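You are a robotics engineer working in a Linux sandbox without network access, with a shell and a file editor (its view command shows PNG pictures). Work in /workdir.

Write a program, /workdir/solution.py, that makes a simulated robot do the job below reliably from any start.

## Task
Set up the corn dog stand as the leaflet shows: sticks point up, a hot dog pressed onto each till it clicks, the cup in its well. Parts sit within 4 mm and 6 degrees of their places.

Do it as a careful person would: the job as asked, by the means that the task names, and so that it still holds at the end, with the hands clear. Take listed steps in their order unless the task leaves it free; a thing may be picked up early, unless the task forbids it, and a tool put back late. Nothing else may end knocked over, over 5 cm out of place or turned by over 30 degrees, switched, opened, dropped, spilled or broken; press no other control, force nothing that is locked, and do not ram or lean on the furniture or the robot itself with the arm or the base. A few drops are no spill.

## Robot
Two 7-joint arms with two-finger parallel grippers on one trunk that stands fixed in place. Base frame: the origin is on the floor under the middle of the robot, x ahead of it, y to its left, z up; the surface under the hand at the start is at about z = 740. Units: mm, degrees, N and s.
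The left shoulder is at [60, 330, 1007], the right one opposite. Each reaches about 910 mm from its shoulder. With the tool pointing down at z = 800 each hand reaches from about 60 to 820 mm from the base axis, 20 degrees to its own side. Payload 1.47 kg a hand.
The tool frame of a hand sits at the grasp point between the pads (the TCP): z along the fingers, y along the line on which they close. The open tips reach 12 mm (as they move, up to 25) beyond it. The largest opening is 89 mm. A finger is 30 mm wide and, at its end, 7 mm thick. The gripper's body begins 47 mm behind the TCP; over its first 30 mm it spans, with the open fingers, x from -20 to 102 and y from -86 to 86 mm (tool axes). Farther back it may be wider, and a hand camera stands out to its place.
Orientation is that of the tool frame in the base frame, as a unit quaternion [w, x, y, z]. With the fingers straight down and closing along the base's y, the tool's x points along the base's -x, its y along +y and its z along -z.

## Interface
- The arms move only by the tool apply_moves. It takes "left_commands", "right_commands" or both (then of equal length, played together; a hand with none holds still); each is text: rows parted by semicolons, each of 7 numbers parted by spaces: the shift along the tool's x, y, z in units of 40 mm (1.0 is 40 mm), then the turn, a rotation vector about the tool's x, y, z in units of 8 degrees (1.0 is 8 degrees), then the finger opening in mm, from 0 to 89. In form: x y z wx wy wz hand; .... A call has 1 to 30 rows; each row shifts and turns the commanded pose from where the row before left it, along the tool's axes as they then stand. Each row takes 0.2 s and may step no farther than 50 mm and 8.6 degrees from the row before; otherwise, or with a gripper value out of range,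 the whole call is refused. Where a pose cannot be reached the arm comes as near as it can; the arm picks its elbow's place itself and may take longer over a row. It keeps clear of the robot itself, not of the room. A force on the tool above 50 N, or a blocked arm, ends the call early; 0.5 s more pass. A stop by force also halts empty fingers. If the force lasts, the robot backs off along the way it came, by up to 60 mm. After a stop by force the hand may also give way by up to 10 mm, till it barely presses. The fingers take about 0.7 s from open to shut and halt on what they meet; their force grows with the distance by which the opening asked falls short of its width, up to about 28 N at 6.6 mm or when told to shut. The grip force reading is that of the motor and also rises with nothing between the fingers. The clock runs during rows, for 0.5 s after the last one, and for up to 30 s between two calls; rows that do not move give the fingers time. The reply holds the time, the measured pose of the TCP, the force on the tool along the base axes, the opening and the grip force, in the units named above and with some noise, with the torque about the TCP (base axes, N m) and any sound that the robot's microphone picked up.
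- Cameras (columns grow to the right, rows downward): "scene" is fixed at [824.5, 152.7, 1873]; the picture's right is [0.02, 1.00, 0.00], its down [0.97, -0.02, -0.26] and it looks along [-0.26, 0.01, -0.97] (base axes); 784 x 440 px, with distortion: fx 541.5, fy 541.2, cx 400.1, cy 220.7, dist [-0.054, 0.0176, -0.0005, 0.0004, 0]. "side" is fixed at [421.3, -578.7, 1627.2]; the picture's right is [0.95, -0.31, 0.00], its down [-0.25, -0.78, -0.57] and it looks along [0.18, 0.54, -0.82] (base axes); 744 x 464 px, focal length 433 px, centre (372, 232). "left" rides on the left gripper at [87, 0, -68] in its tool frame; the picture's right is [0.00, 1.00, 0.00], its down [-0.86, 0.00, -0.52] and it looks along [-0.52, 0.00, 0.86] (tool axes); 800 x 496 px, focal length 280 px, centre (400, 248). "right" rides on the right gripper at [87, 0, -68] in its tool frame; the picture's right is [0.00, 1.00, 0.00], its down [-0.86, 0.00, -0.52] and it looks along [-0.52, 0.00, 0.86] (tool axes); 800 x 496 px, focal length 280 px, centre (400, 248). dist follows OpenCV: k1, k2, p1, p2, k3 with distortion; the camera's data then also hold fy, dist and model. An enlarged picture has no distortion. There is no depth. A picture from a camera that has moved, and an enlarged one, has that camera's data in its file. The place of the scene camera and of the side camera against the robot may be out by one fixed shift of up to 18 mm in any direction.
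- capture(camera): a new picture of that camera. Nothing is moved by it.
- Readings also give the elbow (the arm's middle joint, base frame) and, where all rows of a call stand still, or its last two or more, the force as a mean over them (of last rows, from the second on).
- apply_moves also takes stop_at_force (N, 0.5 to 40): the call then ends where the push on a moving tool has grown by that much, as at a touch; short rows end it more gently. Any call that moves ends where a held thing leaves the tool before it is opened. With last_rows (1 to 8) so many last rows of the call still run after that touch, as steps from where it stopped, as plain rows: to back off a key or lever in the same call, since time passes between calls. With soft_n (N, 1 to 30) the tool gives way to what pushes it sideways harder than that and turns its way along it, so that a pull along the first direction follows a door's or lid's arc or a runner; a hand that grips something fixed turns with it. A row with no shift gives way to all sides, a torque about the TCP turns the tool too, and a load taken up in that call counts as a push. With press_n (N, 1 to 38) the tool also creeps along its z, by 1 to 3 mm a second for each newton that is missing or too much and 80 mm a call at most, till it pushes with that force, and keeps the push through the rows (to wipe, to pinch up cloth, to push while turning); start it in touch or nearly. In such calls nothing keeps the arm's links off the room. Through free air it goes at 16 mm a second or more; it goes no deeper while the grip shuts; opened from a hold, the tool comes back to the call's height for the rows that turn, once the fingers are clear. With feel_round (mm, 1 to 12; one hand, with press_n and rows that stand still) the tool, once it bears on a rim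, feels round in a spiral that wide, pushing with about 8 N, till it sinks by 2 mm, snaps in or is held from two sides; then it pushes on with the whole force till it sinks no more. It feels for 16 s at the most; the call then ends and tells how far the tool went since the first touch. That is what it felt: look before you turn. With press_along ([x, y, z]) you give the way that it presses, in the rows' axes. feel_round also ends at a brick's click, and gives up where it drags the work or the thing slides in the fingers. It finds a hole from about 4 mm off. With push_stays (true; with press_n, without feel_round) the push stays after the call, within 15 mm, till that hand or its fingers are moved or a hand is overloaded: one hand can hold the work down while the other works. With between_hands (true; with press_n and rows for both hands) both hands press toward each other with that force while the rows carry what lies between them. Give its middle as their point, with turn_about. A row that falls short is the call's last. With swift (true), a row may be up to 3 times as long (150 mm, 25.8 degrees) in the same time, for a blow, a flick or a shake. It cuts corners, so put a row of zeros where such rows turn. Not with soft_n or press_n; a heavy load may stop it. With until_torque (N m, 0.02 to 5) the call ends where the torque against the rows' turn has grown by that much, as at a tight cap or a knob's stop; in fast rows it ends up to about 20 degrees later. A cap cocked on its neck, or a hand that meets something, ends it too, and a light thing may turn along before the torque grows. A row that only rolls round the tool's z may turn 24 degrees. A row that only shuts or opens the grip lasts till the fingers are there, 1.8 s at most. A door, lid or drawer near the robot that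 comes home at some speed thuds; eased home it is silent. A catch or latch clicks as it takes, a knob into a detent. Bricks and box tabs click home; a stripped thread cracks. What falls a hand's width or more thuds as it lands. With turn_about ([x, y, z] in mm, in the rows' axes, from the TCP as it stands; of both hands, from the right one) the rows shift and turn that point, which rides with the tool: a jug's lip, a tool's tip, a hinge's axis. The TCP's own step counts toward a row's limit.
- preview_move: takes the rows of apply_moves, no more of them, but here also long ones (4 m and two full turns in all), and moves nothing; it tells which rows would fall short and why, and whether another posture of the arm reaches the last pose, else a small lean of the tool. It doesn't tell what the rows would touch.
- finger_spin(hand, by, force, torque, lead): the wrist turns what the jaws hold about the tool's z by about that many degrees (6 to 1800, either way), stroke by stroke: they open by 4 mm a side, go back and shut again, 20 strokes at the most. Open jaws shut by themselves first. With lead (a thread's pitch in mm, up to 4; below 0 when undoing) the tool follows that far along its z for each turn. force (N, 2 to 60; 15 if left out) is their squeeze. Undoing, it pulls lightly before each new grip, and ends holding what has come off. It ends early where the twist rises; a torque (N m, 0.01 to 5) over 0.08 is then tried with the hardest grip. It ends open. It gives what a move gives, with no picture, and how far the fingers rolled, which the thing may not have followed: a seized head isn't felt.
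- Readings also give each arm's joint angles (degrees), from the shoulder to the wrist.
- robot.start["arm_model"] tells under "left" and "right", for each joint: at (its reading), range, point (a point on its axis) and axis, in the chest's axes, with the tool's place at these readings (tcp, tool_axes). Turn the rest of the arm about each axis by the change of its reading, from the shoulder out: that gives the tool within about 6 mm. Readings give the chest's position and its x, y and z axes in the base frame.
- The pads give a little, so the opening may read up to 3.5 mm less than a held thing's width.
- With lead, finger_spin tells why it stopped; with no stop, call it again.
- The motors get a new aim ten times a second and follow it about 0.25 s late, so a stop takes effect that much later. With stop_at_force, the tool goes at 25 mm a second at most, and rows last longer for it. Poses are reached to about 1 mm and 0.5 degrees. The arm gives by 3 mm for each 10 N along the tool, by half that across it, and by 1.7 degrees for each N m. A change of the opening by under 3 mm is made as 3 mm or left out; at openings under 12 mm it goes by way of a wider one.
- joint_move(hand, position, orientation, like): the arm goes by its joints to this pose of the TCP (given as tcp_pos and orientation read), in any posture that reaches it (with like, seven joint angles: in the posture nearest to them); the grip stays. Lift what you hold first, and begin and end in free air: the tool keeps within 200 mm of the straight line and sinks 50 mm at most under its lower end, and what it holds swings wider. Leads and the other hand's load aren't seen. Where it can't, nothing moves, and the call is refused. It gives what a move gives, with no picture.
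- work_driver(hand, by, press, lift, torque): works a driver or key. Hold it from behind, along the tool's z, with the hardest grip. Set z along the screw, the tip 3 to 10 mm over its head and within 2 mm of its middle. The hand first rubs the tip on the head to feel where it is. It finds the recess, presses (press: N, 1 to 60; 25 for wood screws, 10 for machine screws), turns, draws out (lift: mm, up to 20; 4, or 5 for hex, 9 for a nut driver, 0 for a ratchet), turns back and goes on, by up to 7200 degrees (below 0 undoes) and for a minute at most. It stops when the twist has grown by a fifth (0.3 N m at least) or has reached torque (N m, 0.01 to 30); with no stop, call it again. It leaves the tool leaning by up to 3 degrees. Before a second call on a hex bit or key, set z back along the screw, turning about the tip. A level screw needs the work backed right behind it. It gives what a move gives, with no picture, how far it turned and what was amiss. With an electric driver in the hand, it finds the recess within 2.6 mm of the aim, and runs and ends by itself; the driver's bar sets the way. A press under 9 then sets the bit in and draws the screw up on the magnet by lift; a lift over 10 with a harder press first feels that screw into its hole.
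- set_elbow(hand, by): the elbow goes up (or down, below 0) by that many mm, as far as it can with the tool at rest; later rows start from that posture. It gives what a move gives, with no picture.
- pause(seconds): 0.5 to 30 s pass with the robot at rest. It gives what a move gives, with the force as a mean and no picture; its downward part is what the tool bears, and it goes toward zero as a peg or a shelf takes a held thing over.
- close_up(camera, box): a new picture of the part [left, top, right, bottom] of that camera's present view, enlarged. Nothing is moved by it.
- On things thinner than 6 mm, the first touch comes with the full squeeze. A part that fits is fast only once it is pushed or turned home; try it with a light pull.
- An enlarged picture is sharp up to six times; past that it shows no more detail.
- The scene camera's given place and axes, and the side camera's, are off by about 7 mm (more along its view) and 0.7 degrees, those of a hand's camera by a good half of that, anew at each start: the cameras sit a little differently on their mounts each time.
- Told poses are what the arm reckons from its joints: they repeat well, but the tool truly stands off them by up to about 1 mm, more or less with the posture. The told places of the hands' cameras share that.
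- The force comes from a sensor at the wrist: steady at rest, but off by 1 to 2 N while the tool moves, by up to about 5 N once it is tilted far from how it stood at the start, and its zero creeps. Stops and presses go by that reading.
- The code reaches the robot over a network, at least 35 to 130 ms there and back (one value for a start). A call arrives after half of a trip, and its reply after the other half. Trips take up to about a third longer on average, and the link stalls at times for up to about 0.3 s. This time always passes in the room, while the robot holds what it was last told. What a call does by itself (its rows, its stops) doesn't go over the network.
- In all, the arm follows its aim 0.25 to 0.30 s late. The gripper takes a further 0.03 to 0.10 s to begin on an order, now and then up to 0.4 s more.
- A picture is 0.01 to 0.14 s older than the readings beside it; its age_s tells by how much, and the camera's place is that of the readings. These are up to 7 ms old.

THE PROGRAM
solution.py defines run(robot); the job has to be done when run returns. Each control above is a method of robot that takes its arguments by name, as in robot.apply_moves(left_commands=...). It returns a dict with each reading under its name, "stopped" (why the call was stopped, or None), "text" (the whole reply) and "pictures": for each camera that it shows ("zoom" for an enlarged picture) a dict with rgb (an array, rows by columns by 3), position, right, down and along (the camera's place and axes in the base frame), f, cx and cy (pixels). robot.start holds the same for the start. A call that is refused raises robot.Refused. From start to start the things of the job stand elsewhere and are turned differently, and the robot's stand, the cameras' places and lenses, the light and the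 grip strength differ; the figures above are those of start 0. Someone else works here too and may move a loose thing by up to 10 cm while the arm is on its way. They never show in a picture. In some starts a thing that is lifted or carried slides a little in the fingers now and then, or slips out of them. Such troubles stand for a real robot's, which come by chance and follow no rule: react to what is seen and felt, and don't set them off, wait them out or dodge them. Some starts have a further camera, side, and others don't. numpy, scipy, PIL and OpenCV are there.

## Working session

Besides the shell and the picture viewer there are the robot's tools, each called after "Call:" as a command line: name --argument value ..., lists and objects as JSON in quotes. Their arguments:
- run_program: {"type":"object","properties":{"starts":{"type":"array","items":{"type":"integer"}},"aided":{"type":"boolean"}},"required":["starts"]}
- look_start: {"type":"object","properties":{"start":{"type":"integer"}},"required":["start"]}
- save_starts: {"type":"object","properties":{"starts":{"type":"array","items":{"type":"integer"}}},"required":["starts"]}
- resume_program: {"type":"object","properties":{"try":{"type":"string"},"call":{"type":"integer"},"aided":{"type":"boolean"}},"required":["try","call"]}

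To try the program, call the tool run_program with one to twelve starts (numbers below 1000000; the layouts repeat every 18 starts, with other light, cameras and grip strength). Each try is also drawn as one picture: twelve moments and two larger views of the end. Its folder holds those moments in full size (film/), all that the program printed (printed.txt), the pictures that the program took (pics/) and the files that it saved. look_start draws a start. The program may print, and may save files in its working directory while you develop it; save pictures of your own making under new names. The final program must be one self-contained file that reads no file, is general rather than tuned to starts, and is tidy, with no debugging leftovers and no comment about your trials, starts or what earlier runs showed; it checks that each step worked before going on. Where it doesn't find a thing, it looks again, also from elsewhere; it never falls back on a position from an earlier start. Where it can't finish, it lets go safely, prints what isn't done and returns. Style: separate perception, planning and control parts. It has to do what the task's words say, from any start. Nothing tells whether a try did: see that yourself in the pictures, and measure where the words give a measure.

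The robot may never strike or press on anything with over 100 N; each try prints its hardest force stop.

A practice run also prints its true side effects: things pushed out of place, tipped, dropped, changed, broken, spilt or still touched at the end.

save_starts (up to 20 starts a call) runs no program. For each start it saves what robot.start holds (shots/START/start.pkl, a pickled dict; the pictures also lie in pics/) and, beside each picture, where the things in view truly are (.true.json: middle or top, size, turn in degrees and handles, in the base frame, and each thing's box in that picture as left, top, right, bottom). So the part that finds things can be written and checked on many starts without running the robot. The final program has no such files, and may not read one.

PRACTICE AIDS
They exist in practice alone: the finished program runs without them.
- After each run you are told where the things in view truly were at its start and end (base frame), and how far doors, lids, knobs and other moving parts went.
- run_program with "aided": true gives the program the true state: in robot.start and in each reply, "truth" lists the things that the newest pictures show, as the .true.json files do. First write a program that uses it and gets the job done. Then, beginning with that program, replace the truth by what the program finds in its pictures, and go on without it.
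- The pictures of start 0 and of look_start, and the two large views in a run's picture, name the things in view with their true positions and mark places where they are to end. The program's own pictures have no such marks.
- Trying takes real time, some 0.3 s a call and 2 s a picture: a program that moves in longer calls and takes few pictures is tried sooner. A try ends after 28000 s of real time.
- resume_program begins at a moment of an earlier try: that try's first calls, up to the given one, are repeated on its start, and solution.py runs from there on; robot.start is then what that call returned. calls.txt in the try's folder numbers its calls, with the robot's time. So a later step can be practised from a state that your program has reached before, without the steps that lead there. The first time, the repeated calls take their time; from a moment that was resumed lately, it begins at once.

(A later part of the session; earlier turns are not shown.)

```bash
cd /workdir; cat src/a_head.py; cat src/e_control.py
```

```text
"""Set up the corn dog stand: six sticks into the block, a hot dog onto each, the cup into its well.

Units are mm, N and radians unless a name says otherwise; places are in the robot's base frame.
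The file has five parts: geometry, perception, planning, control and the job itself.
"""
import contextlib
import copy
import enum
import itertools
from dataclasses import dataclass, field, replace

import cv2
import numpy as np
from scipy import ndimage
from scipy.optimize import least_squares
from scipy.spatial.transform import Rotation

# ======================================================================================
# Geometry: the parts' dimensions and small helpers
# ======================================================================================

UP = np.array([0.0, 0.0, 1.0])
HANDS = ("left", "right")
NOMINAL_TABLE_Z = 740.0
ARM_ERROR = 0.8       # how far a hand may truly stand off its reading, along each axis

BLOCK_SIZE = (360.0, 100.0, 36.0)
HOLES = range(6)
HOLE_OFFSETS = -155.0 + 46.0 * np.array(HOLES)  # along the block, from its middle toward the well
HOLE_RADIUS, HOLE_DEPTH, CHAMFER = 3.5, 30.0, 2.0
HOT_DOG_RISE = 56.5                           # of a hot dog's foot over the block, once it has clicked
WELL_OFFSET, WELL_RADIUS, WELL_DEPTH = 137.0, 29.6, 24.0


@dataclass(frozen=True)
class Kind:
    """A kind of round part."""
    name: str
    radius: float
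    length: float
    opening: float        # finger opening for taking it and for letting it go
    profile: tuple        # (distance from the foot, radius) along its outside

    def radius_at(self, distances):
        return np.interp(distances, *np.array(self.profile).T)


STICK = Kind("stick", 2.9, 150.0, 20.0, ((0, 2.6), (0.6, 2.9), (138, 2.9), (150, 0.8)))
HOT_DOG = Kind("hot dog", 10.8, 125.0, 30.0,
               ((0, 5.5), (0.4, 6.9), (1.6, 8.2), (3.5, 9.3), (5.9, 10.1), (8.7, 10.65), (11.8, 10.8),
                (114, 10.8), (116.8, 10.5), (119.5, 9.4), (121.8, 7.7), (123.5, 5.4), (124.6, 2.8), (125, 0)))
CUP = Kind("cup", 29.0, 130.0, 67.0, ((0, 29), (130, 29)))
CUP_MOUTH = 28.0                              # its inner radius
PLACES = {STICK: HOLES, HOT_DOG: HOLES, CUP: range(1)}      # the numbers of each kind's places in the stand


@dataclass(frozen=True)
class Tray:
    """A plate with two notched rails across which six parts lie."""
    length: float
    width: float
    plate: float          # thickness of the plate
    rail_offset: float    # from the middle line to the middle of a rail
    rail_floor: float     # height of the rails
    rail_top: float       # height of the pegs on them
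    part_height: float    # height of the axis of a part in its notches


STICK_REST = Tray(260.0, 110.0, 6.0, 42.0, 18.0, 22.0, 21.0)
RIBBED_BOARD = Tray(270.0, 140.0, 6.0, 38.0, 9.5, 21.0, 20.3)
TRAY_OF = {STICK: STICK_REST, HOT_DOG: RIBBED_BOARD}
RAIL_WIDTH = 10.0
NOTCH_OFFSETS = 43.0 * (np.arange(6) - 2.5)
LEAFLET_WIDTH, LEAFLET_DEPTH, LEAFLET_HEIGHT = 430.0, 160.0, 267.0
LEAFLET_SLANT = np.hypot(LEAFLET_DEPTH, LEAFLET_HEIGHT)


def other_hand(hand):
    return HANDS[hand == "left"]


def finger_reach(opening):
    """How far the fingertips stand beyond the TCP at the most; the fingers swing on links."""
    return np.sqrt(50.0 ** 2 - ((opening - 21.0) / 2) ** 2) - 25.0


def unit(vector):
    vector = np.asarray(vector, float)
    return vector / np.linalg.norm(vector, axis=-1, keepdims=True)


def heading(angle):
    return np.array([np.cos(angle), np.sin(angle), 0.0])


def bearing(vector):
    return float(np.arctan2(vector[1], vector[0]))


def turn(rotation_vector):
    return Rotation.from_rotvec(rotation_vector).as_matrix()


def axes_from(z_axis, x_hint):
    """The rotation matrix with this z axis and its x axis nearest to the hint."""
    z = unit(z_axis)
    x = unit(np.asarray(x_hint, float) - z * np.dot(x_hint, z))
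    return np.column_stack([x, np.cross(z, x), z])


def angle_between(a, b):
    return float(np.arccos(np.clip(np.dot(unit(a), unit(b)), -1.0, 1.0)))


def turn_between(axes, other):
    return float(np.arccos(np.clip((np.trace(axes.T @ other) - 1) / 2, -1.0, 1.0)))


def level(vector):
    return np.asarray(vector, float) * [1.0, 1.0, 0.0]


@dataclass(frozen=True, eq=False)
class Pose:
    """A frame: its origin and its axes as columns."""
    p: np.ndarray
    R: np.ndarray

    def to_base(self, points):
        return np.asarray(points, float) @ self.R.T + self.p

    def to_local(self, points):
        return (np.asarray(points, float) - self.p) @ self.R

    def shifted(self, shift):
        return Pose(self.p + shift, self.R)

    def __matmul__(self, other):
        return Pose(self.to_base(other.p), self.R @ other.R)

    def inverse(self):
        return Pose(-self.p @ self.R, self.R.T)


def flat_pose(x, y, z, yaw):
    return Pose(np.array([x, y, z], float), turn(UP * yaw))


def lies_within(pose, size, point):
    return bool((np.abs(pose.to_local(point)[:2]) < np.array(size) / 2).all())


def leaflet_face(leaflet):
    """The middle of the leaflet's face: z up its slope, x toward its back."""
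    slope = np.array([LEAFLET_DEPTH, 0.0, LEAFLET_HEIGHT])
    return leaflet @ Pose(slope / 2, axes_from(slope, [1, 0, 0]))


@dataclass(frozen=True, eq=False)
class Part:
    """A round part: its foot (the end that goes down) and the axis from there to its head."""
    kind: Kind
    foot: np.ndarray
    axis: np.ndarray
    girth: float = 1.0    # how thick it looks, against its kind; a squeezed hot dog is slimmer

    @staticmethod
    def about(kind, middle, axis):
        return Part(kind, middle - axis * kind.length / 2, axis)

    def at(self, distance):
        return self.foot + np.multiply.outer(distance, self.axis)

    @property
    def middle(self):
        return self.at(self.kind.length / 2)

    @property
    def head(self):
        return self.at(self.kind.length)

    @property
    def stands(self):
        return self.axis[2] > 0.95

    def moved(self, pose):
        return Part(self.kind, pose.to_base(self.foot), pose.R @ self.axis, self.girth)

    def reversed(self):
        return Part(self.kind, self.head, -self.axis, self.girth)

    def gripped(self, tool):
        """The part as the closing fingers leave it: midway between the pads and along them."""
        distance, across = (tool.p - self.foot) @ self.axis, tool.R[:, 1]
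        grip = self.at(distance) - across * ((self.at(distance) - tool.p) @ across)
        axis = unit(self.axis - across * (self.axis @ across))
        return Part(self.kind, grip - distance * axis, axis, 0.94 if self.kind is HOT_DOG else 1.0)

    def motion_to(self, other):
        """The least motion that lays this part onto the other."""
        axes = Rotation.align_vectors([other.axis], [self.axis])[0].as_matrix()
        return Pose(other.middle - axes @ self.middle, axes)

    def distance_to(self, other):
        return float(max(np.linalg.norm(self.foot - other.foot), np.linalg.norm(self.head - other.head)))

    def hides(self, eye, points, margin=0.7):
        """Which of the points lie behind the part, seen from the eye."""
        start, rays = eye - self.foot, points - eye
        height, climbs = start @ self.axis, rays @ self.axis + 1e-9
        start, rays = start - height * self.axis, rays - np.outer(climbs, self.axis)
        a, b = (rays ** 2).sum(1) + 1e-9, rays @ start
        root = np.sqrt(np.maximum(b ** 2 - a * (start @ start - (self.kind.radius + margin) ** 2), 0.0))
        ends = (np.array([[-margin], [self.kind.length + margin]]) - height) / climbs
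        return (np.maximum((-b - root) / a, ends.min(0)).clip(0.0)
                < np.minimum((-b + root) / a, ends.max(0)).clip(None, 1.0))


@dataclass
class Scene:
    """What is known of the table."""
    table_z: float = NOMINAL_TABLE_Z
    block: Pose = None                             # middle of the top face, x toward the well
    trays: dict = field(default_factory=dict)      # Tray -> Pose on the table, x along the rails
    leaflet: Pose = None                           # middle of its front foot, x toward its back
    loose: list = field(default_factory=list)      # the parts that lie or stand about
    stand: dict = field(default_factory=dict)      # (kind, number of a place) -> the part that stands there
    doubt: float = 0.0                             # how far off all of these places may be

    def goal(self, kind, number):
        """Where a part is to end."""
        offset = WELL_OFFSET if kind is CUP else HOLE_OFFSETS[number]
        height = {STICK: -HOLE_DEPTH, HOT_DOG: HOT_DOG_RISE, CUP: -WELL_DEPTH}[kind]
        return Part(kind, self.block.to_base([offset, 0.0, height]), UP)

    def vacant(self, kind):
        return [number for number in PLACES[kind] if (kind, number) not in self.stand]

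    def loose_of(self, kind):
        return [part for part in self.loose if part.kind is kind]

    def set_loose(self, kind, parts):
        self.loose = [part for part in self.loose if part.kind is not kind] + parts

    def parts(self):
        return [*self.loose, *self.stand.values()]

    def on_block(self, point):
        return lies_within(self.block, BLOCK_SIZE[:2], point)

    def tray_under(self, point):
        for tray, pose in self.trays.items():
            if lies_within(pose, (tray.length, tray.width), point):
                return tray
        return None

    def resting_height(self, kind, point):
        """How high the axis of a part is likely to be that lies at this place."""
        tray = self.tray_under(point)
        if tray and tray is TRAY_OF.get(kind):
            return self.table_z + tray.part_height
        return self.table_z + kind.radius + (tray.rail_top if tray else BLOCK_SIZE[2] * self.on_block(point))

    def laid_to_rest(self, rod, eye):
        """A rod that seems to lie level on what is under it, put just there; it looks the same from the eye."""
        heights = [self.resting_height(rod.kind, rod.middle), self.table_z + rod.kind.radius]
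        heights += [heights[1] + tray.plate for tray in [self.tray_under(rod.middle)] if tray]
        height = min(heights, key=lambda height: abs(height - rod.middle[2] + 2.0))
        if abs(rod.middle[2] - height) > 7.0 or abs(rod.axis[2]) > 0.06:
            return rod
        foot, head = (end + (eye - end) * (height - end[2]) / (eye[2] - end[2]) for end in (rod.foot, rod.head))
        return Part.about(rod.kind, (foot + head) / 2, unit(head - foot))

    def notches(self, kind):
        """Rods of this kind as they would lie in the notches of their tray."""
        tray = TRAY_OF[kind]
        pose = self.trays[tray]
        return [Part.about(kind, pose.to_base([offset, 0.0, tray.part_height]), pose.R[:, 1])
                for offset in NOTCH_OFFSETS]

    def in_notch(self, part):
        if part.kind not in TRAY_OF:
            return False
        ends = self.trays[TRAY_OF[part.kind]].to_local([part.foot, part.head])
        return abs(ends[:, 1].mean()) < 30.0 and np.abs(ends[:, :1] - NOTCH_OFFSETS).max(0).min() < 9.0

    def move_block(self, pose):
        """Note that the block, with all that stands in it, is at this pose."""
        self.stand = {place: part.moved(pose @ self.block.inverse()) for place, part in self.stand.items()}
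        self.block = pose

    def move_tray(self, tray, pose):
        """Note that the tray, with all that lies on it, is at this pose."""
        if tray in self.trays:
            motion = pose @ self.trays[tray].inverse()
            self.loose = [part.moved(motion) if self.tray_under(part.middle) is tray else part
                          for part in self.loose]
        self.trays[tray] = pose


# ======================================================================================
# Control: the arms and the cameras
# ======================================================================================

class Setback(Exception):
    """A step didn't work; the job looks at the table again and tries anew."""


class NoWay(Setback):
    """An arm can't get to a posture."""

    def __init__(self, hand, posture):
        super().__init__(f"the {hand} arm finds no way")
        self.posture = posture


Push = enum.Enum("Push", "CLICKED RESISTED MET_NOTHING")


class Arms:
    """Moves the hands and keeps their latest readings."""

    ROW_TURN = np.radians(5.0)
    GIVE = 1.2          # how far the aim has to go beyond a touch for each newton, at the most

    def __init__(self, robot):
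        self.robot, self.readings = robot, dict(robot.start)
        chest = Pose(np.array(robot.start["chest position"], float), np.array(robot.start["chest axes"], float).T)
        self.models = {hand: ArmModel(robot.start["arm_model"][hand], chest) for hand in HANDS}
        self.opening = {hand: 89.0 for hand in HANDS}
        self.aim = {hand: self.pose(hand) for hand in HANDS}     # under load a hand stands off its aim
        self.clicks = 0

    def note(self, reply):
        self.readings.update(reply)
        self.clicks += any(sound in str(reply.get("heard")) for sound in ("snap", "click"))
        return reply

    def pose(self, hand):
        w, x, y, z = self.readings[f"{hand}_orientation"]
        return Pose(np.array(self.readings[f"{hand}_tcp_pos"], float), Rotation.from_quat([x, y, z, w]).as_matrix())

    def posture(self, hand):
        return np.radians(self.readings[f"{hand}_joint angles"])

    def width(self, hand):
        return self.readings[f"{hand}_width"]

    def _rows(self, hand, steps, **options):
        rows = np.column_stack([steps[:, :3] / 40.0, np.degrees(steps[:, 3:]) / 8.0,
                                np.full(len(steps), self.opening[hand])])
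        commands = ";".join(" ".join(f"{value:.5f}" for value in row) for row in rows)
        return self.note(self.robot.apply_moves(**{f"{hand}_commands": commands}, **options))

    def fingers(self, hand, opening):
        if opening != self.opening[hand]:
            self.opening[hand] = opening
            self._rows(hand, np.zeros((2, 6)))

    def move(self, hand, goal, step=12.0, stop_at=None, loaded=False):
        """Go straight to the goal, or till the push has grown by stop_at; True if the hand got there."""
        start = self.aim[hand] if loaded else self.pose(hand)
        shift, twist = goal.p - start.p, Rotation.from_matrix(start.R.T @ goal.R).as_rotvec()
        count = int(np.clip(np.ceil(max(np.linalg.norm(shift) / step, np.linalg.norm(twist) / self.ROW_TURN)), 1, 30))
        steps = np.array([[*(shift @ start.R @ turn(twist * row / count)), *twist] for row in range(count)]) / count
        reply = self._rows(hand, steps, **({"stop_at_force": stop_at} if stop_at else {}))
        self.aim[hand] = self.pose(hand) if reply["stopped"] else goal
        return not reply["stopped"]

    def move_to_height(self, hand, z, **options):
        """Go straight up or down from where the hand is aimed."""
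        return self.move(hand, self.aim[hand].shifted((z - self.aim[hand].p[2]) * UP), loaded=True, **options)

    def push_till_click(self, hand, seat, forces):
        """From a touch, push down past the seat with each of these forces in turn till a click is heard."""
        clicks = self.clicks
        for force in forces:
            depth = min(self.pose(hand).p[2], seat.p[2]) - self.GIVE * force
            went_on = self.move_to_height(hand, depth, step=2.0, stop_at=force)
            if self.clicks > clicks:
                return Push.CLICKED
            if went_on and self.readings[f"{hand}_force"][2] < 5.0:
                return Push.MET_NOTHING
        return Push.RESISTED

    def swing(self, hand, posture, pose=None, splits=3):
        """Go by the joints to the posture; a move that is refused is made in two halves."""
        pose = pose or self.models[hand].pose(posture)
        x, y, z, w = Rotation.from_matrix(pose.R).as_quat().tolist()
        try:
            reply = self.note(self.robot.joint_move(hand=hand, position=pose.p.tolist(), orientation=[w, x, y, z],
                                                    like=np.degrees(posture).tolist()))
        except self.robot.Refused as refusal:
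            if not splits:
                raise NoWay(hand, posture) from refusal
            self.swing(hand, (self.posture(hand) + posture) / 2, None, splits - 1)
            self.swing(hand, posture, pose, splits - 1)
            return
        self.aim[hand] = self.pose(hand)
        if reply["stopped"]:
            raise Setback(f"the {hand} arm was stopped on its way ({reply['stopped']})")


class Cameras:
    """Takes pictures, with the robot's own parts left out of them."""

    def __init__(self, robot, arms):
        self.robot, self.arms = robot, arms
        pictures = robot.start["pictures"]
        self.fixed = {name: told_pose(pictures[name]) for name in ("scene", "side") if name in pictures}
        self.mounts = {hand: arms.pose(hand).inverse() @ told_pose(pictures[hand]) for hand in HANDS}
        self.calibrated = set()

    def look(self, camera):
        picture = self.arms.note(self.robot.capture(camera=camera))["pictures"][camera]
        pose = self.fixed.get(camera) or self.arms.pose(camera) @ self.mounts[camera]
        solids = []
        for hand in HANDS:
            centres, radii = hand_balls(self.arms.width(hand))
            margin = 0.5 if camera == hand and hand in self.calibrated else 5.0
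            solids += list(ball_solids(self.arms.pose(hand).to_base(centres), radii + margin))
            if camera != hand:
                links, radii = self.arms.models[hand].link_balls(self.arms.posture(hand))
                solids += list(ball_solids(links[0], radii))
        return View(picture, pose).without(*solids)
```

```bash
cd /workdir; cat src/f_job.py; ls runs; ls runs/* | head -50
```

```text
# ======================================================================================
# The job
# ======================================================================================

PARKED = np.radians([-42.4, -14.7, -3.1, 115.0, -0.8, 79.5, 134.9])    # either arm, out at its own side
HAND_FOR = {STICK: "left", HOT_DOG: "right", CUP: "right"}
TRIES = 6
TAPS = [(0.0, 0.0), (1.6, 0.0), (-1.6, 0.0), (0.0, 1.4), (0.0, -1.4), (3.4, 0.0), (-3.4, 0.0)]   # ahead, aside


class Unfinished(Exception):
    """The job can't be brought to its end."""


def oblique(direction, tilt):
    """The way down, tilted by so many degrees toward this level direction."""
    return np.sin(np.radians(tilt)) * unit(level(direction)) - np.cos(np.radians(tilt)) * UP


def looking(ways, weight=6.0, upright=None):
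    """A cost for a camera that looks none of these ways, or shows the upright direction across its picture."""
    def cost_of(camera):
        askew = 0.0 if upright is None else 1.5 * (camera.R[:, 0] @ upright) ** 2
        return weight * min(angle_between(camera.R[:, 2], way) for way in ways) ** 2 + askew

    return cost_of


def twins(part, others):
    """How many of the others are about where this part is."""
    return sum(np.linalg.norm(np.cross(part.middle - other.middle, other.axis)) < 14.0
               and np.linalg.norm(part.middle - other.middle) < 60.0
               and abs(part.axis @ other.axis) > 0.97 for other in others)


def is_elsewhere(seen, known):
    """Does a rough look show a thing away from where it was known to be?"""
    return not known or np.linalg.norm(seen.p - known.p) > 16.0 or turn_between(aligned(seen, known).R, known.R) > 0.1


class Workplace:
    """The robot at its table: gets about, and finds out where things are."""

    def __init__(self, robot):
        self.arms = Arms(robot)
        self.cameras = Cameras(robot, self.arms)
        self.scene = Scene(doubt=150.0)
        self.planner = Planner(self.scene, self.arms.models, self.arms.posture)
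        self.loads = {}            # hand -> the part in it, in its tool frame
        self.examined = {"stand"}  # what is known from close by: "block", "stand", the kinds of loose parts
        self.pressed = set()       # the places of the hot dogs that are pressed home
        self.misses = []           # loose parts, once for each time that they couldn't be taken
        self.wary = False          # has the step in hand gone wrong time and again?

    # ---- getting about ------------------------------------------------------------

    def travel(self, hand, posture, pose=None):
        """Bring the arm to the posture through free air; out of a tight place and into one it goes straight."""
        arms, outfit = self.arms, (self.arms.width(hand), self.loads.get(hand))
        if way_out := self.planner.way_out(hand, arms.pose(hand), arms.posture(hand), *outfit):
            arms.move(hand, way_out.poses[0], stop_at=5.0)
        way_in = pose and self.planner.way_out(hand, pose, posture, *outfit)
        try:
            self.follow_path(hand, *((way_in.posture, way_in.poses[0]) if way_in else (posture, pose)))
        except NoWay as no_way:
            if np.abs(no_way.posture - PARKED).max() > 0.3:
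                self.planner.shun(hand, no_way.posture)
            raise
        if way_in and not arms.move(hand, pose, stop_at=5.0):
            arms.move(hand, way_in.poses[0])
            raise Setback(f"the {hand} hand met something on its way")

    def follow_path(self, hand, posture, pose):
        """Go by the joints to the posture; an empty hand may go by way of its parking place."""
        def path_to(goal):
            return self.planner.path(hand, goal, self.arms.width(hand), self.loads.get(hand))

        path = path_to(posture)
        if path is None and hand not in self.loads:
            for step in path_to(PARKED) or []:
                self.arms.swing(hand, step)
            path = path_to(posture)
        if path is None:
            raise NoWay(hand, posture)
        for step in path[:-1]:
            self.arms.swing(hand, step)
        self.arms.swing(hand, path[-1], pose)

    def begin(self, hand, plan):
        """Bring the hand to the start of the stroke that plan gives, planning anew if there is no way there."""
        for _ in range(3):
            stroke = plan()
            with contextlib.suppress(NoWay):
                if stroke:
                    self.travel(hand, stroke.posture, stroke.poses[0])
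                return stroke
        return None

    def park(self, *hands):
        for hand in hands:
            parked = self.arms.models[hand].pose(PARKED)
            if hand not in self.loads and np.linalg.norm(self.arms.pose(hand).p - parked.p) > 15.0:
                self.travel(hand, PARKED)

    def face(self, hand, target, distance, cost_of):
        """Turn the camera of this empty hand on the target; False if there is nowhere to look from."""
        self.park(other_hand(hand))
        strokes = self.planner.viewpoints(hand, self.cameras.mounts[hand], target, distance, cost_of)
        stroke = self.begin(hand, lambda: next(strokes, None))
        self.arms.fingers(hand, 89.0 if stroke else self.arms.opening[hand])
        return stroke is not None

    def look_at(self, hand, target, distance, cost_of):
        if not self.face(hand, target, distance, cost_of):
            raise Setback(f"the {hand} hand has nowhere to look from")
        return self.cameras.look(hand)

    def nearest_hand(self, place, usual):
        far_over = place[1] * (1.0 if usual == "left" else -1.0) < -120.0
        return other_hand(usual) if far_over and other_hand(usual) in self.cameras.calibrated else usual

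    def among_parts(self, view, but=None):
        """The view, with the known parts hiding what lies behind them."""
        return view.among([part for part in self.scene.parts() if part is not but]
                          + [load.moved(self.arms.pose(hand)) for hand, load in self.loads.items()])

    # ---- the whole table ----------------------------------------------------------

    def overviews(self):
        """Views of the table from many places; the fixed cameras' come first, unless they may have misled."""
        def fixed_views():
            for camera in self.cameras.fixed:
                self.park(*HANDS)
                yield self.cameras.look(camera)

        def hand_views():
            for hand, side in zip(HANDS, (1.0, -1.0)):
                for x, y in ((600.0, 100.0), (520.0, 380.0), (780.0, 300.0)):
                    if self.face(hand, np.array([x, side * y, self.scene.table_z]), 420.0, looking([-UP], 3.0)):
                        yield self.cameras.look(hand)

        return itertools.chain(*((hand_views(), fixed_views()) if self.wary else (fixed_views(), hand_views())))

    def survey(self):
        """Find the leaflet, the block, the trays and the cup, and note what has been moved."""
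        scene, missing, views = self.scene, {"leaflet", "block", STICK_REST, RIBBED_BOARD}, []
        for view in self.overviews():
            views.append(view)
            if "leaflet" in missing and (leaflet := find_leaflet(view, scene.table_z)):
                scene.leaflet = leaflet
                missing.remove("leaflet")
            if scene.leaflet:
                view = view.without(leaflet_solid(scene.leaflet, 5.0))
            if "block" in missing and (block := find_block(view, scene.table_z)):
                missing.remove("block")
                if is_elsewhere(block, scene.block):
                    scene.move_block(aligned(block, scene.block))
                    self.examined.discard("block")
            for kind, tray in TRAY_OF.items():
                if tray in missing and (pose := find_tray(view, tray, scene.table_z)):
                    missing.remove(tray)
                    if is_elsewhere(pose, scene.trays.get(tray)):
                        scene.move_tray(tray, aligned(pose, scene.trays.get(tray)))
                        self.examined.discard(kind)
            if not missing:
                return self.spot_cup(views)
        raise Unfinished("not all of the leaflet, the block and the two trays can be found")

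    def likely_cups(self, view):
        scene = self.scene
        return [cup for cup in find_cups(view.without(leaflet_solid(scene.leaflet, -15.0)), scene.table_z)
                if not scene.on_block(cup.foot)]

    def likely_fallen_cups(self, view):
        scene = self.scene
        board = box_solid(scene.trays[RIBBED_BOARD], [RIBBED_BOARD.length + 10.0, RIBBED_BOARD.width + 10.0, 20.0])
        return find_fallen_cups(view, view.without(leaflet_solid(scene.leaflet, 8.0), board), scene.table_z)

    def spot_cup(self, views):
        """Note the loose cup's place if these views show it elsewhere."""
        cups = [cup for view in views if self.scene.vacant(CUP) for cup in self.likely_cups(view)]
        if cups and not any(cup.distance_to(known) < 16.0 for cup in cups for known in self.scene.loose_of(CUP)):
            self.scene.set_loose(CUP, cups[:1])
            self.examined.discard(CUP)

    def get_bearings(self):
        """Survey the table, calibrate the cameras on the block, and measure the parts from close by."""
        self.survey()
        self.scene.doubt = min(self.scene.doubt, 35.0)
        for hand, kinds in (("right", (CUP, HOT_DOG)), ("left", (STICK,))):
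            if hand not in self.cameras.calibrated:
                self.calibrate(hand)
            self.examine(*kinds)
        self.park(*HANDS)
        for name in self.cameras.fixed:
            view = self.cameras.look(name)
            if block := find_block(view, self.scene.table_z):
                self.cameras.fixed[name] = calibrate_fixed_camera(view, block, self.scene)
        self.survey()
        self.scene.doubt = 0.0

    def calibrate(self, hand):
        """Find how the camera truly sits on the hand, and the block with it."""
        scene, told, views = self.scene, self.cameras.mounts[hand], []

        def sameness(camera):
            alike = sum(np.exp(-(turn_between(camera.R, view.pose.R) / 1.1) ** 2) for view in views)
            return 4.0 * alike + 4.0 * (1.0 + camera.R[2, 2])

        for _ in range(4):
            views.append(self.look_at(hand, scene.block.p, 260.0, sameness))
        rough_mount, support = calibrate_on_fingers(views, told, self.arms.width(hand))
        if support < 0.6:
            raise Setback(f"the {hand} camera doesn't show its fingers")
        views = [view.posed(view.pose @ told.inverse() @ rough_mount) for view in views]
        guesses = itertools.chain((find_block(view, scene.table_z) for view in views), [scene.block])
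        found = next(filter(None, (calibrate_near(views, rough_mount, guess) for guess in guesses if guess)), None)
        if found is None:
            raise Setback("the block isn't seen alike from all sides")
        mount, block = found
        scene.table_z = block.p[2] - BLOCK_SIZE[2]
        scene.move_block(block)
        self.examined.add("block")
        self.cameras.mounts[hand] = mount
        self.cameras.calibrated.add(hand)

    # ---- things from close by -----------------------------------------------------

    def examine(self, *things):
        """Measure the block, the stand or the loose parts of a kind from close by, unless that is done already."""
        ways = {"block": self.examine_block, "stand": self.examine_stand}
        for thing in things:
            if thing not in self.examined:
                ways.get(thing, lambda: self.examine_loose(thing))()
                self.examined.add(thing)

    def examine_block(self):
        scene = self.scene
        view = self.look_at(self.nearest_hand(scene.block.p, "right"), scene.block.p, 330.0,
                            looking([-UP], 3.0, scene.block.R[:, 1]))
        scene.move_block(aligned(find_block(view, scene.table_z) or scene.block, scene.block))
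        self.locate_block(view)

    def block_in(self, view):
        """Where this view shows the block, close to where it is thought to be; None if it isn't there."""
        scene = self.scene
        guess = scene.block.shifted((scene.table_z + BLOCK_SIZE[2] - scene.block.p[2]) * UP)
        block, support = measure_block(self.among_parts(view), guess, scene.vacant(STICK))
        return block if support > 0.55 else None

    def locate_block(self, view):
        """Put the block where the arm that took this view reckons it, so that its small errors cancel."""
        block = self.block_in(view)
        if block is None:
            self.examined.discard("block")
            raise Setback("the block isn't where it was")
        self.scene.move_block(block)

    def tied_to_block(self, view):
        """The view, posed so that it shows the block just where it is thought to be."""
        block = self.block_in(view)
        return view.posed(self.scene.block @ block.inverse() @ view.pose) if block else view

    def examine_stand(self):
        """Look at the stand from two sides: note how its parts lean, and which of them aren't there."""
        self.examine("block")
        scene = self.scene
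        along, across = scene.block.R[:, 0], scene.block.R[:, 1]
        views = [self.look_at(self.nearest_hand(scene.block.p, "right"), scene.block.p + 90.0 * UP, 300.0,
                              looking([oblique(way * (across + skew * along), 55) for way in (1, -1)]))
                 for skew in (0.7, -0.7)]
        self.locate_block(views[-1])
        views = [self.tied_to_block(view) for view in views]
        for kind, number in list(scene.stand):
            if kind is STICK and (HOT_DOG, number) in scene.stand:
                continue
            if found := self.measure_placed(kind, number, views):
                scene.stand[kind, number] = found
            elif (kind, number) in self.pressed:
                print("A hot dog that has clicked can't be made out on its stick.")
            else:
                del scene.stand[kind, number]
                self.examined.discard(kind)

    def measure_placed(self, kind, number, views):
        """The part that these views show in this place of the stand, or None."""
        scene, goal = self.scene, self.scene.goal(kind, number)
        views = [self.among_parts(view, but=scene.stand.get((kind, number))) for view in views]
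        if kind is CUP:
            return measure_upright(views, goal, 5.0, floor=scene.block.p[2] + 1.0)
        return measure_standing(views, goal, scene.block)

    # ---- the loose parts ----------------------------------------------------------

    def examine_loose(self, kind):
        """Look for the parts of this kind that are still to be set in, till there are enough or no guess is left."""
        if kind is CUP:
            found, guesses = [], self.cup_guesses()
        else:
            found, near_by = self.rods_on_tray(kind)
            guesses = itertools.chain(near_by, self.rod_guesses(kind, found))
        wanted = len(self.scene.vacant(kind))
        while sum(not self.is_doubted(part) for part in found) < wanted and (guess := next(guesses, None)):
            part = not twins(guess, found) and self.part_near(guess, found)
            if part and not twins(part, found):
                found.append(part)
        self.scene.set_loose(kind, found)
        if wanted and not found:
            raise Setback(f"no loose {kind.name} is to be seen")

    def is_doubted(self, part):
        """Has taking it failed more than once? Then it may not be what it seems."""
        return twins(part, self.misses) > 1

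    def part_near(self, guess, known):
        """A part other than the known ones that stands or lies near this guess as it does; None if there is none."""
        if guess.kind is CUP:
            return self.standing_cup(guess) if guess.stands else self.fallen_cup(guess)
        return self.standing_hot_dog(guess, known) if guess.stands else self.stray_rod(guess, known)

    def cup_guesses(self):
        """Where the cup was, where it may stand, and where it may lie."""
        yield from self.scene.loose_of(CUP)
        views = []
        for view in self.overviews():
            views.append(view)
            yield from self.likely_cups(view)
        for view in views:
            yield from self.likely_fallen_cups(view)
        board = self.scene.trays[RIBBED_BOARD]      # on this it doesn't stand out by its colour
        for way, offsets in enumerate(((0.0, -65.0, 65.0), NOTCH_OFFSETS)):
            yield from (Part.about(CUP, board.to_base([offset, 0.0, 35.0]), board.R[:, way]) for offset in offsets)

    def standing_cup(self, guess):
        hand = self.nearest_hand(guess.foot, "right")
        if not self.face(hand, guess.head, 200.0, looking([-UP], 3.0)):
            return None
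        view = self.cameras.look(hand)
        near = [cup for cup in self.likely_cups(view) if cup.distance_to(guess) < 130.0] + [guess]
        return next(filter(None, (measure_upright([view], cup, 10.0) for cup in near)), None)

    def fallen_cup(self, guess):
        hand = self.nearest_hand(guess.middle, "right")
        if not self.face(hand, guess.middle, 260.0, looking([-UP], upright=np.cross(UP, guess.axis))):
            return None
        top = self.cameras.look(hand)
        near = [cup for cup in self.likely_fallen_cups(top) if np.linalg.norm(cup.middle - guess.middle) < 130.0]
        return self.measure_all_round(hand, top, [*near, guess][0], measure_fallen_cup)

    def rod_guesses(self, kind, known):
        """Where rods may lie, and where a hot dog other than the known ones may stand on end."""
        for view in self.overviews():
            yield from self.likely_rods(view, kind, 0.25)
            if kind is HOT_DOG:
                yield from find_upright_hot_dogs(self.apart_from(view, known, 8.0), self.scene.table_z)

    def apart_from(self, view, known, margin):
        """The view without the leaflet, the parts in the stand and these other ones."""
        return view.without(leaflet_solid(self.scene.leaflet, margin),
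                            *(part_solid(part, margin) for part in [*known, *self.scene.stand.values()]))

    def likely_rods(self, view, kind, least):
        """What looks like a lying rod in this view, each put at the height at which it would rest."""
        scene, rods = self.scene, []
        view = self.apart_from(view, [], 4.0).without(leaflet_solid(scene.leaflet, 10.0))
        for score, rod in find_rods(view, kind, scene.table_z, scene.table_z + 18.0):
            rim_of_board = (kind is STICK and scene.tray_under(rod.middle) is RIBBED_BOARD
                            and np.abs(rod.axis @ scene.trays[RIBBED_BOARD].R).max() > 0.995)
            if score > least and not rim_of_board:
                ray = rod.middle - view.pose.p
                rise = scene.resting_height(kind, rod.middle) - rod.middle[2]
                rods.append(Part(kind, rod.foot + ray * rise / ray[2], rod.axis))
        return rods

    def rods_on_tray(self, kind):
        """Measure the tray: the rods that lie in its notches, and all that looks like rods there."""
        scene, tray = self.scene, TRAY_OF[kind]
        known = scene.trays[tray]
        hand = self.nearest_hand(known.p, HAND_FOR[kind])
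        top = self.look_at(hand, known.p, 240.0, looking([-UP], upright=known.R[:, 1]))
        rough = find_tray(top.without(leaflet_solid(scene.leaflet, 10.0)), tray, scene.table_z)
        if rough is None:
            raise Setback(f"the tray with the {kind.name}s isn't where it was")
        scene.move_tray(tray, aligned(rough, known))
        guesses = sorted(self.likely_rods(top, kind, 0.3), key=lambda rod: np.linalg.norm(rod.middle - rough.p))
        bare = top.without(*(part_solid(guess, 5.0) for guess in guesses))
        scene.move_tray(tray, centred_on(measure_tray(bare, tray, scene.trays[tray]), guesses))
        views, rods = [top], []
        for guess in [*filter(scene.in_notch, guesses), *scene.notches(kind)]:
            rod = not twins(guess, rods) and measure_lying(top, guess, 20.0, either_way=True)
            if rod and not twins(rod, rods):
                rods.append(self.with_foot_first(hand, rod, views))
        return rods, guesses

    def stray_rod(self, guess, known):
        scene, kind = self.scene, guess.kind
        hand = self.nearest_hand(guess.middle, HAND_FOR[kind])
        if not self.face(hand, guess.middle, 240.0, looking([-UP], upright=np.cross(UP, guess.axis))):
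            return None
        top = self.cameras.look(hand)
        near = [rod for rod in self.likely_rods(top, kind, 0.25)
                if np.linalg.norm(level(rod.middle - guess.middle)) < 110.0 and not twins(rod, known)]
        return self.measure_all_round(hand, top, near[0], measure_stray, known) if near else None

    def standing_hot_dog(self, guess, known):
        hand, views = self.nearest_hand(guess.foot, HAND_FOR[HOT_DOG]), []
        ways = [oblique(heading(yaw), 40) for yaw in np.radians(np.arange(0, 360, 30))]
        for _ in range(2):
            if not self.face(hand, guess.middle, 280.0, looking(ways, 12.0)):
                return None
            views.append(self.apart_from(self.cameras.look(hand), known, 2.0))
            ways = sorted(ways, key=lambda way: abs(level(way) @ views[0].pose.R[:, 2]))[:4]
        return measure_on_end(views, guess, self.scene.table_z)

    def measure_all_round(self, hand, top, guess, measure, known=()):
        """The lying part that the top view shows at the guess, measured with views from its sides; or None."""
        scene, views = self.scene, [top]
        sides = [oblique(turn(UP * yaw) @ guess.axis, 45) for yaw in np.radians([55, 125, 235, 305])]
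        for _ in range(2):
            views.append(self.look_at(hand, guess.middle, 220.0, looking(sides, 12.0)))
            if part := measure([self.apart_from(view, known, 2.0) for view in (top, views[-1])], guess, scene.table_z):
                part = self.with_foot_first(hand, scene.laid_to_rest(part, top.pose.p), views)
                return scene.laid_to_rest(part, top.pose.p)
            sides = sorted(sides, key=lambda way: way @ views[-1].pose.R[:, 2])[:3]
        return None

    def with_foot_first(self, hand, rod, views):
        """The rod with its blunt or bored end as the foot; adds views to the list till that end is plain."""
        others = [part for part in self.scene.parts() if part.stands]
        evidence = sum(foot_evidence(view.among(others), rod) for view in views)
        for way in (1, -1):
            if abs(evidence) < 1.0:
                tilt, distance = (15, 170.0) if rod.kind is STICK else (58, 240.0)
                views.append(self.look_at(hand, rod.middle, distance, looking([oblique(way * rod.axis, tilt)], 20.0)))
                evidence += foot_evidence(views[-1].among(others), rod)
        rod = rod if evidence > 0 else rod.reversed()
        return measure_lying(views[0], rod, 12.0) or rod
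002_start0
003_start0
004_start0
005_start0
006_start0
007_start0
008_start1
008_start2
008_start3
008_start4
008_start5
008_start6
009_start2
010_start2
011_start1
012_start1
013_start1
013_start2
014_start2
015_start18
015_start21
015_start22
015_start25
015_start26
015_start27
015_start29
015_start31
015_start32
015_start33
015_start34
015_start35
016_start37
016_start38
016_start41
016_start42
016_start44
016_start45
016_start46
016_start48
017_start50
017_start51
017_start52
017_start53
017_start54
017_start55
018_start50
018_start51
018_start52
018_start53
018_start54
018_start55
019_start100
019_start101
019_start102
019_start103
019_start104
019_start105
019_start106
019_start107
019_start108
025_start104
025_start106
025_start109
025_start110
025_start111
025_start112
025_start113
025_start114
025_start115
026_start1
026_start2
026_start3
026_start4
027_start10
027_start12
027_start5
027_start6
027_start7
027_start8
028_start10
028_start13
028_start15
028_start7
028_start8
029_start120
029_start121
029_start122
029_start123
029_start124
029_start125
030_start0
030_start11
030_start13
030_start2
030_start4
030_start9
runs/002_start0:
calls.txt
dog_end.pkl
dog_end.png
film
film.png
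holes.pkl
holes.png
l1.pkl
l1.png
l2.pkl
l2.png
leaf_r.pkl
leaf_r.png
leaf_side.pkl
leaf_side.png
pics
printed.txt
r1.pkl
r1.png
r2.pkl
r2.png
r3.pkl
r3.png
side1.pkl
side1.png
solution.py
sticks.pkl
sticks.png

runs/003_start0:
calls.txt
film
film.png
front20.pkl
front20.png
front20_w.pkl
front20_w.png
front32.pkl
front32.png
front32_w.pkl
front32_w.png
front58.pkl
front58.png
front58_w.pkl
front58_w.png
front6.pkl
front6.png
front6_w.pkl
front6_w.png
```

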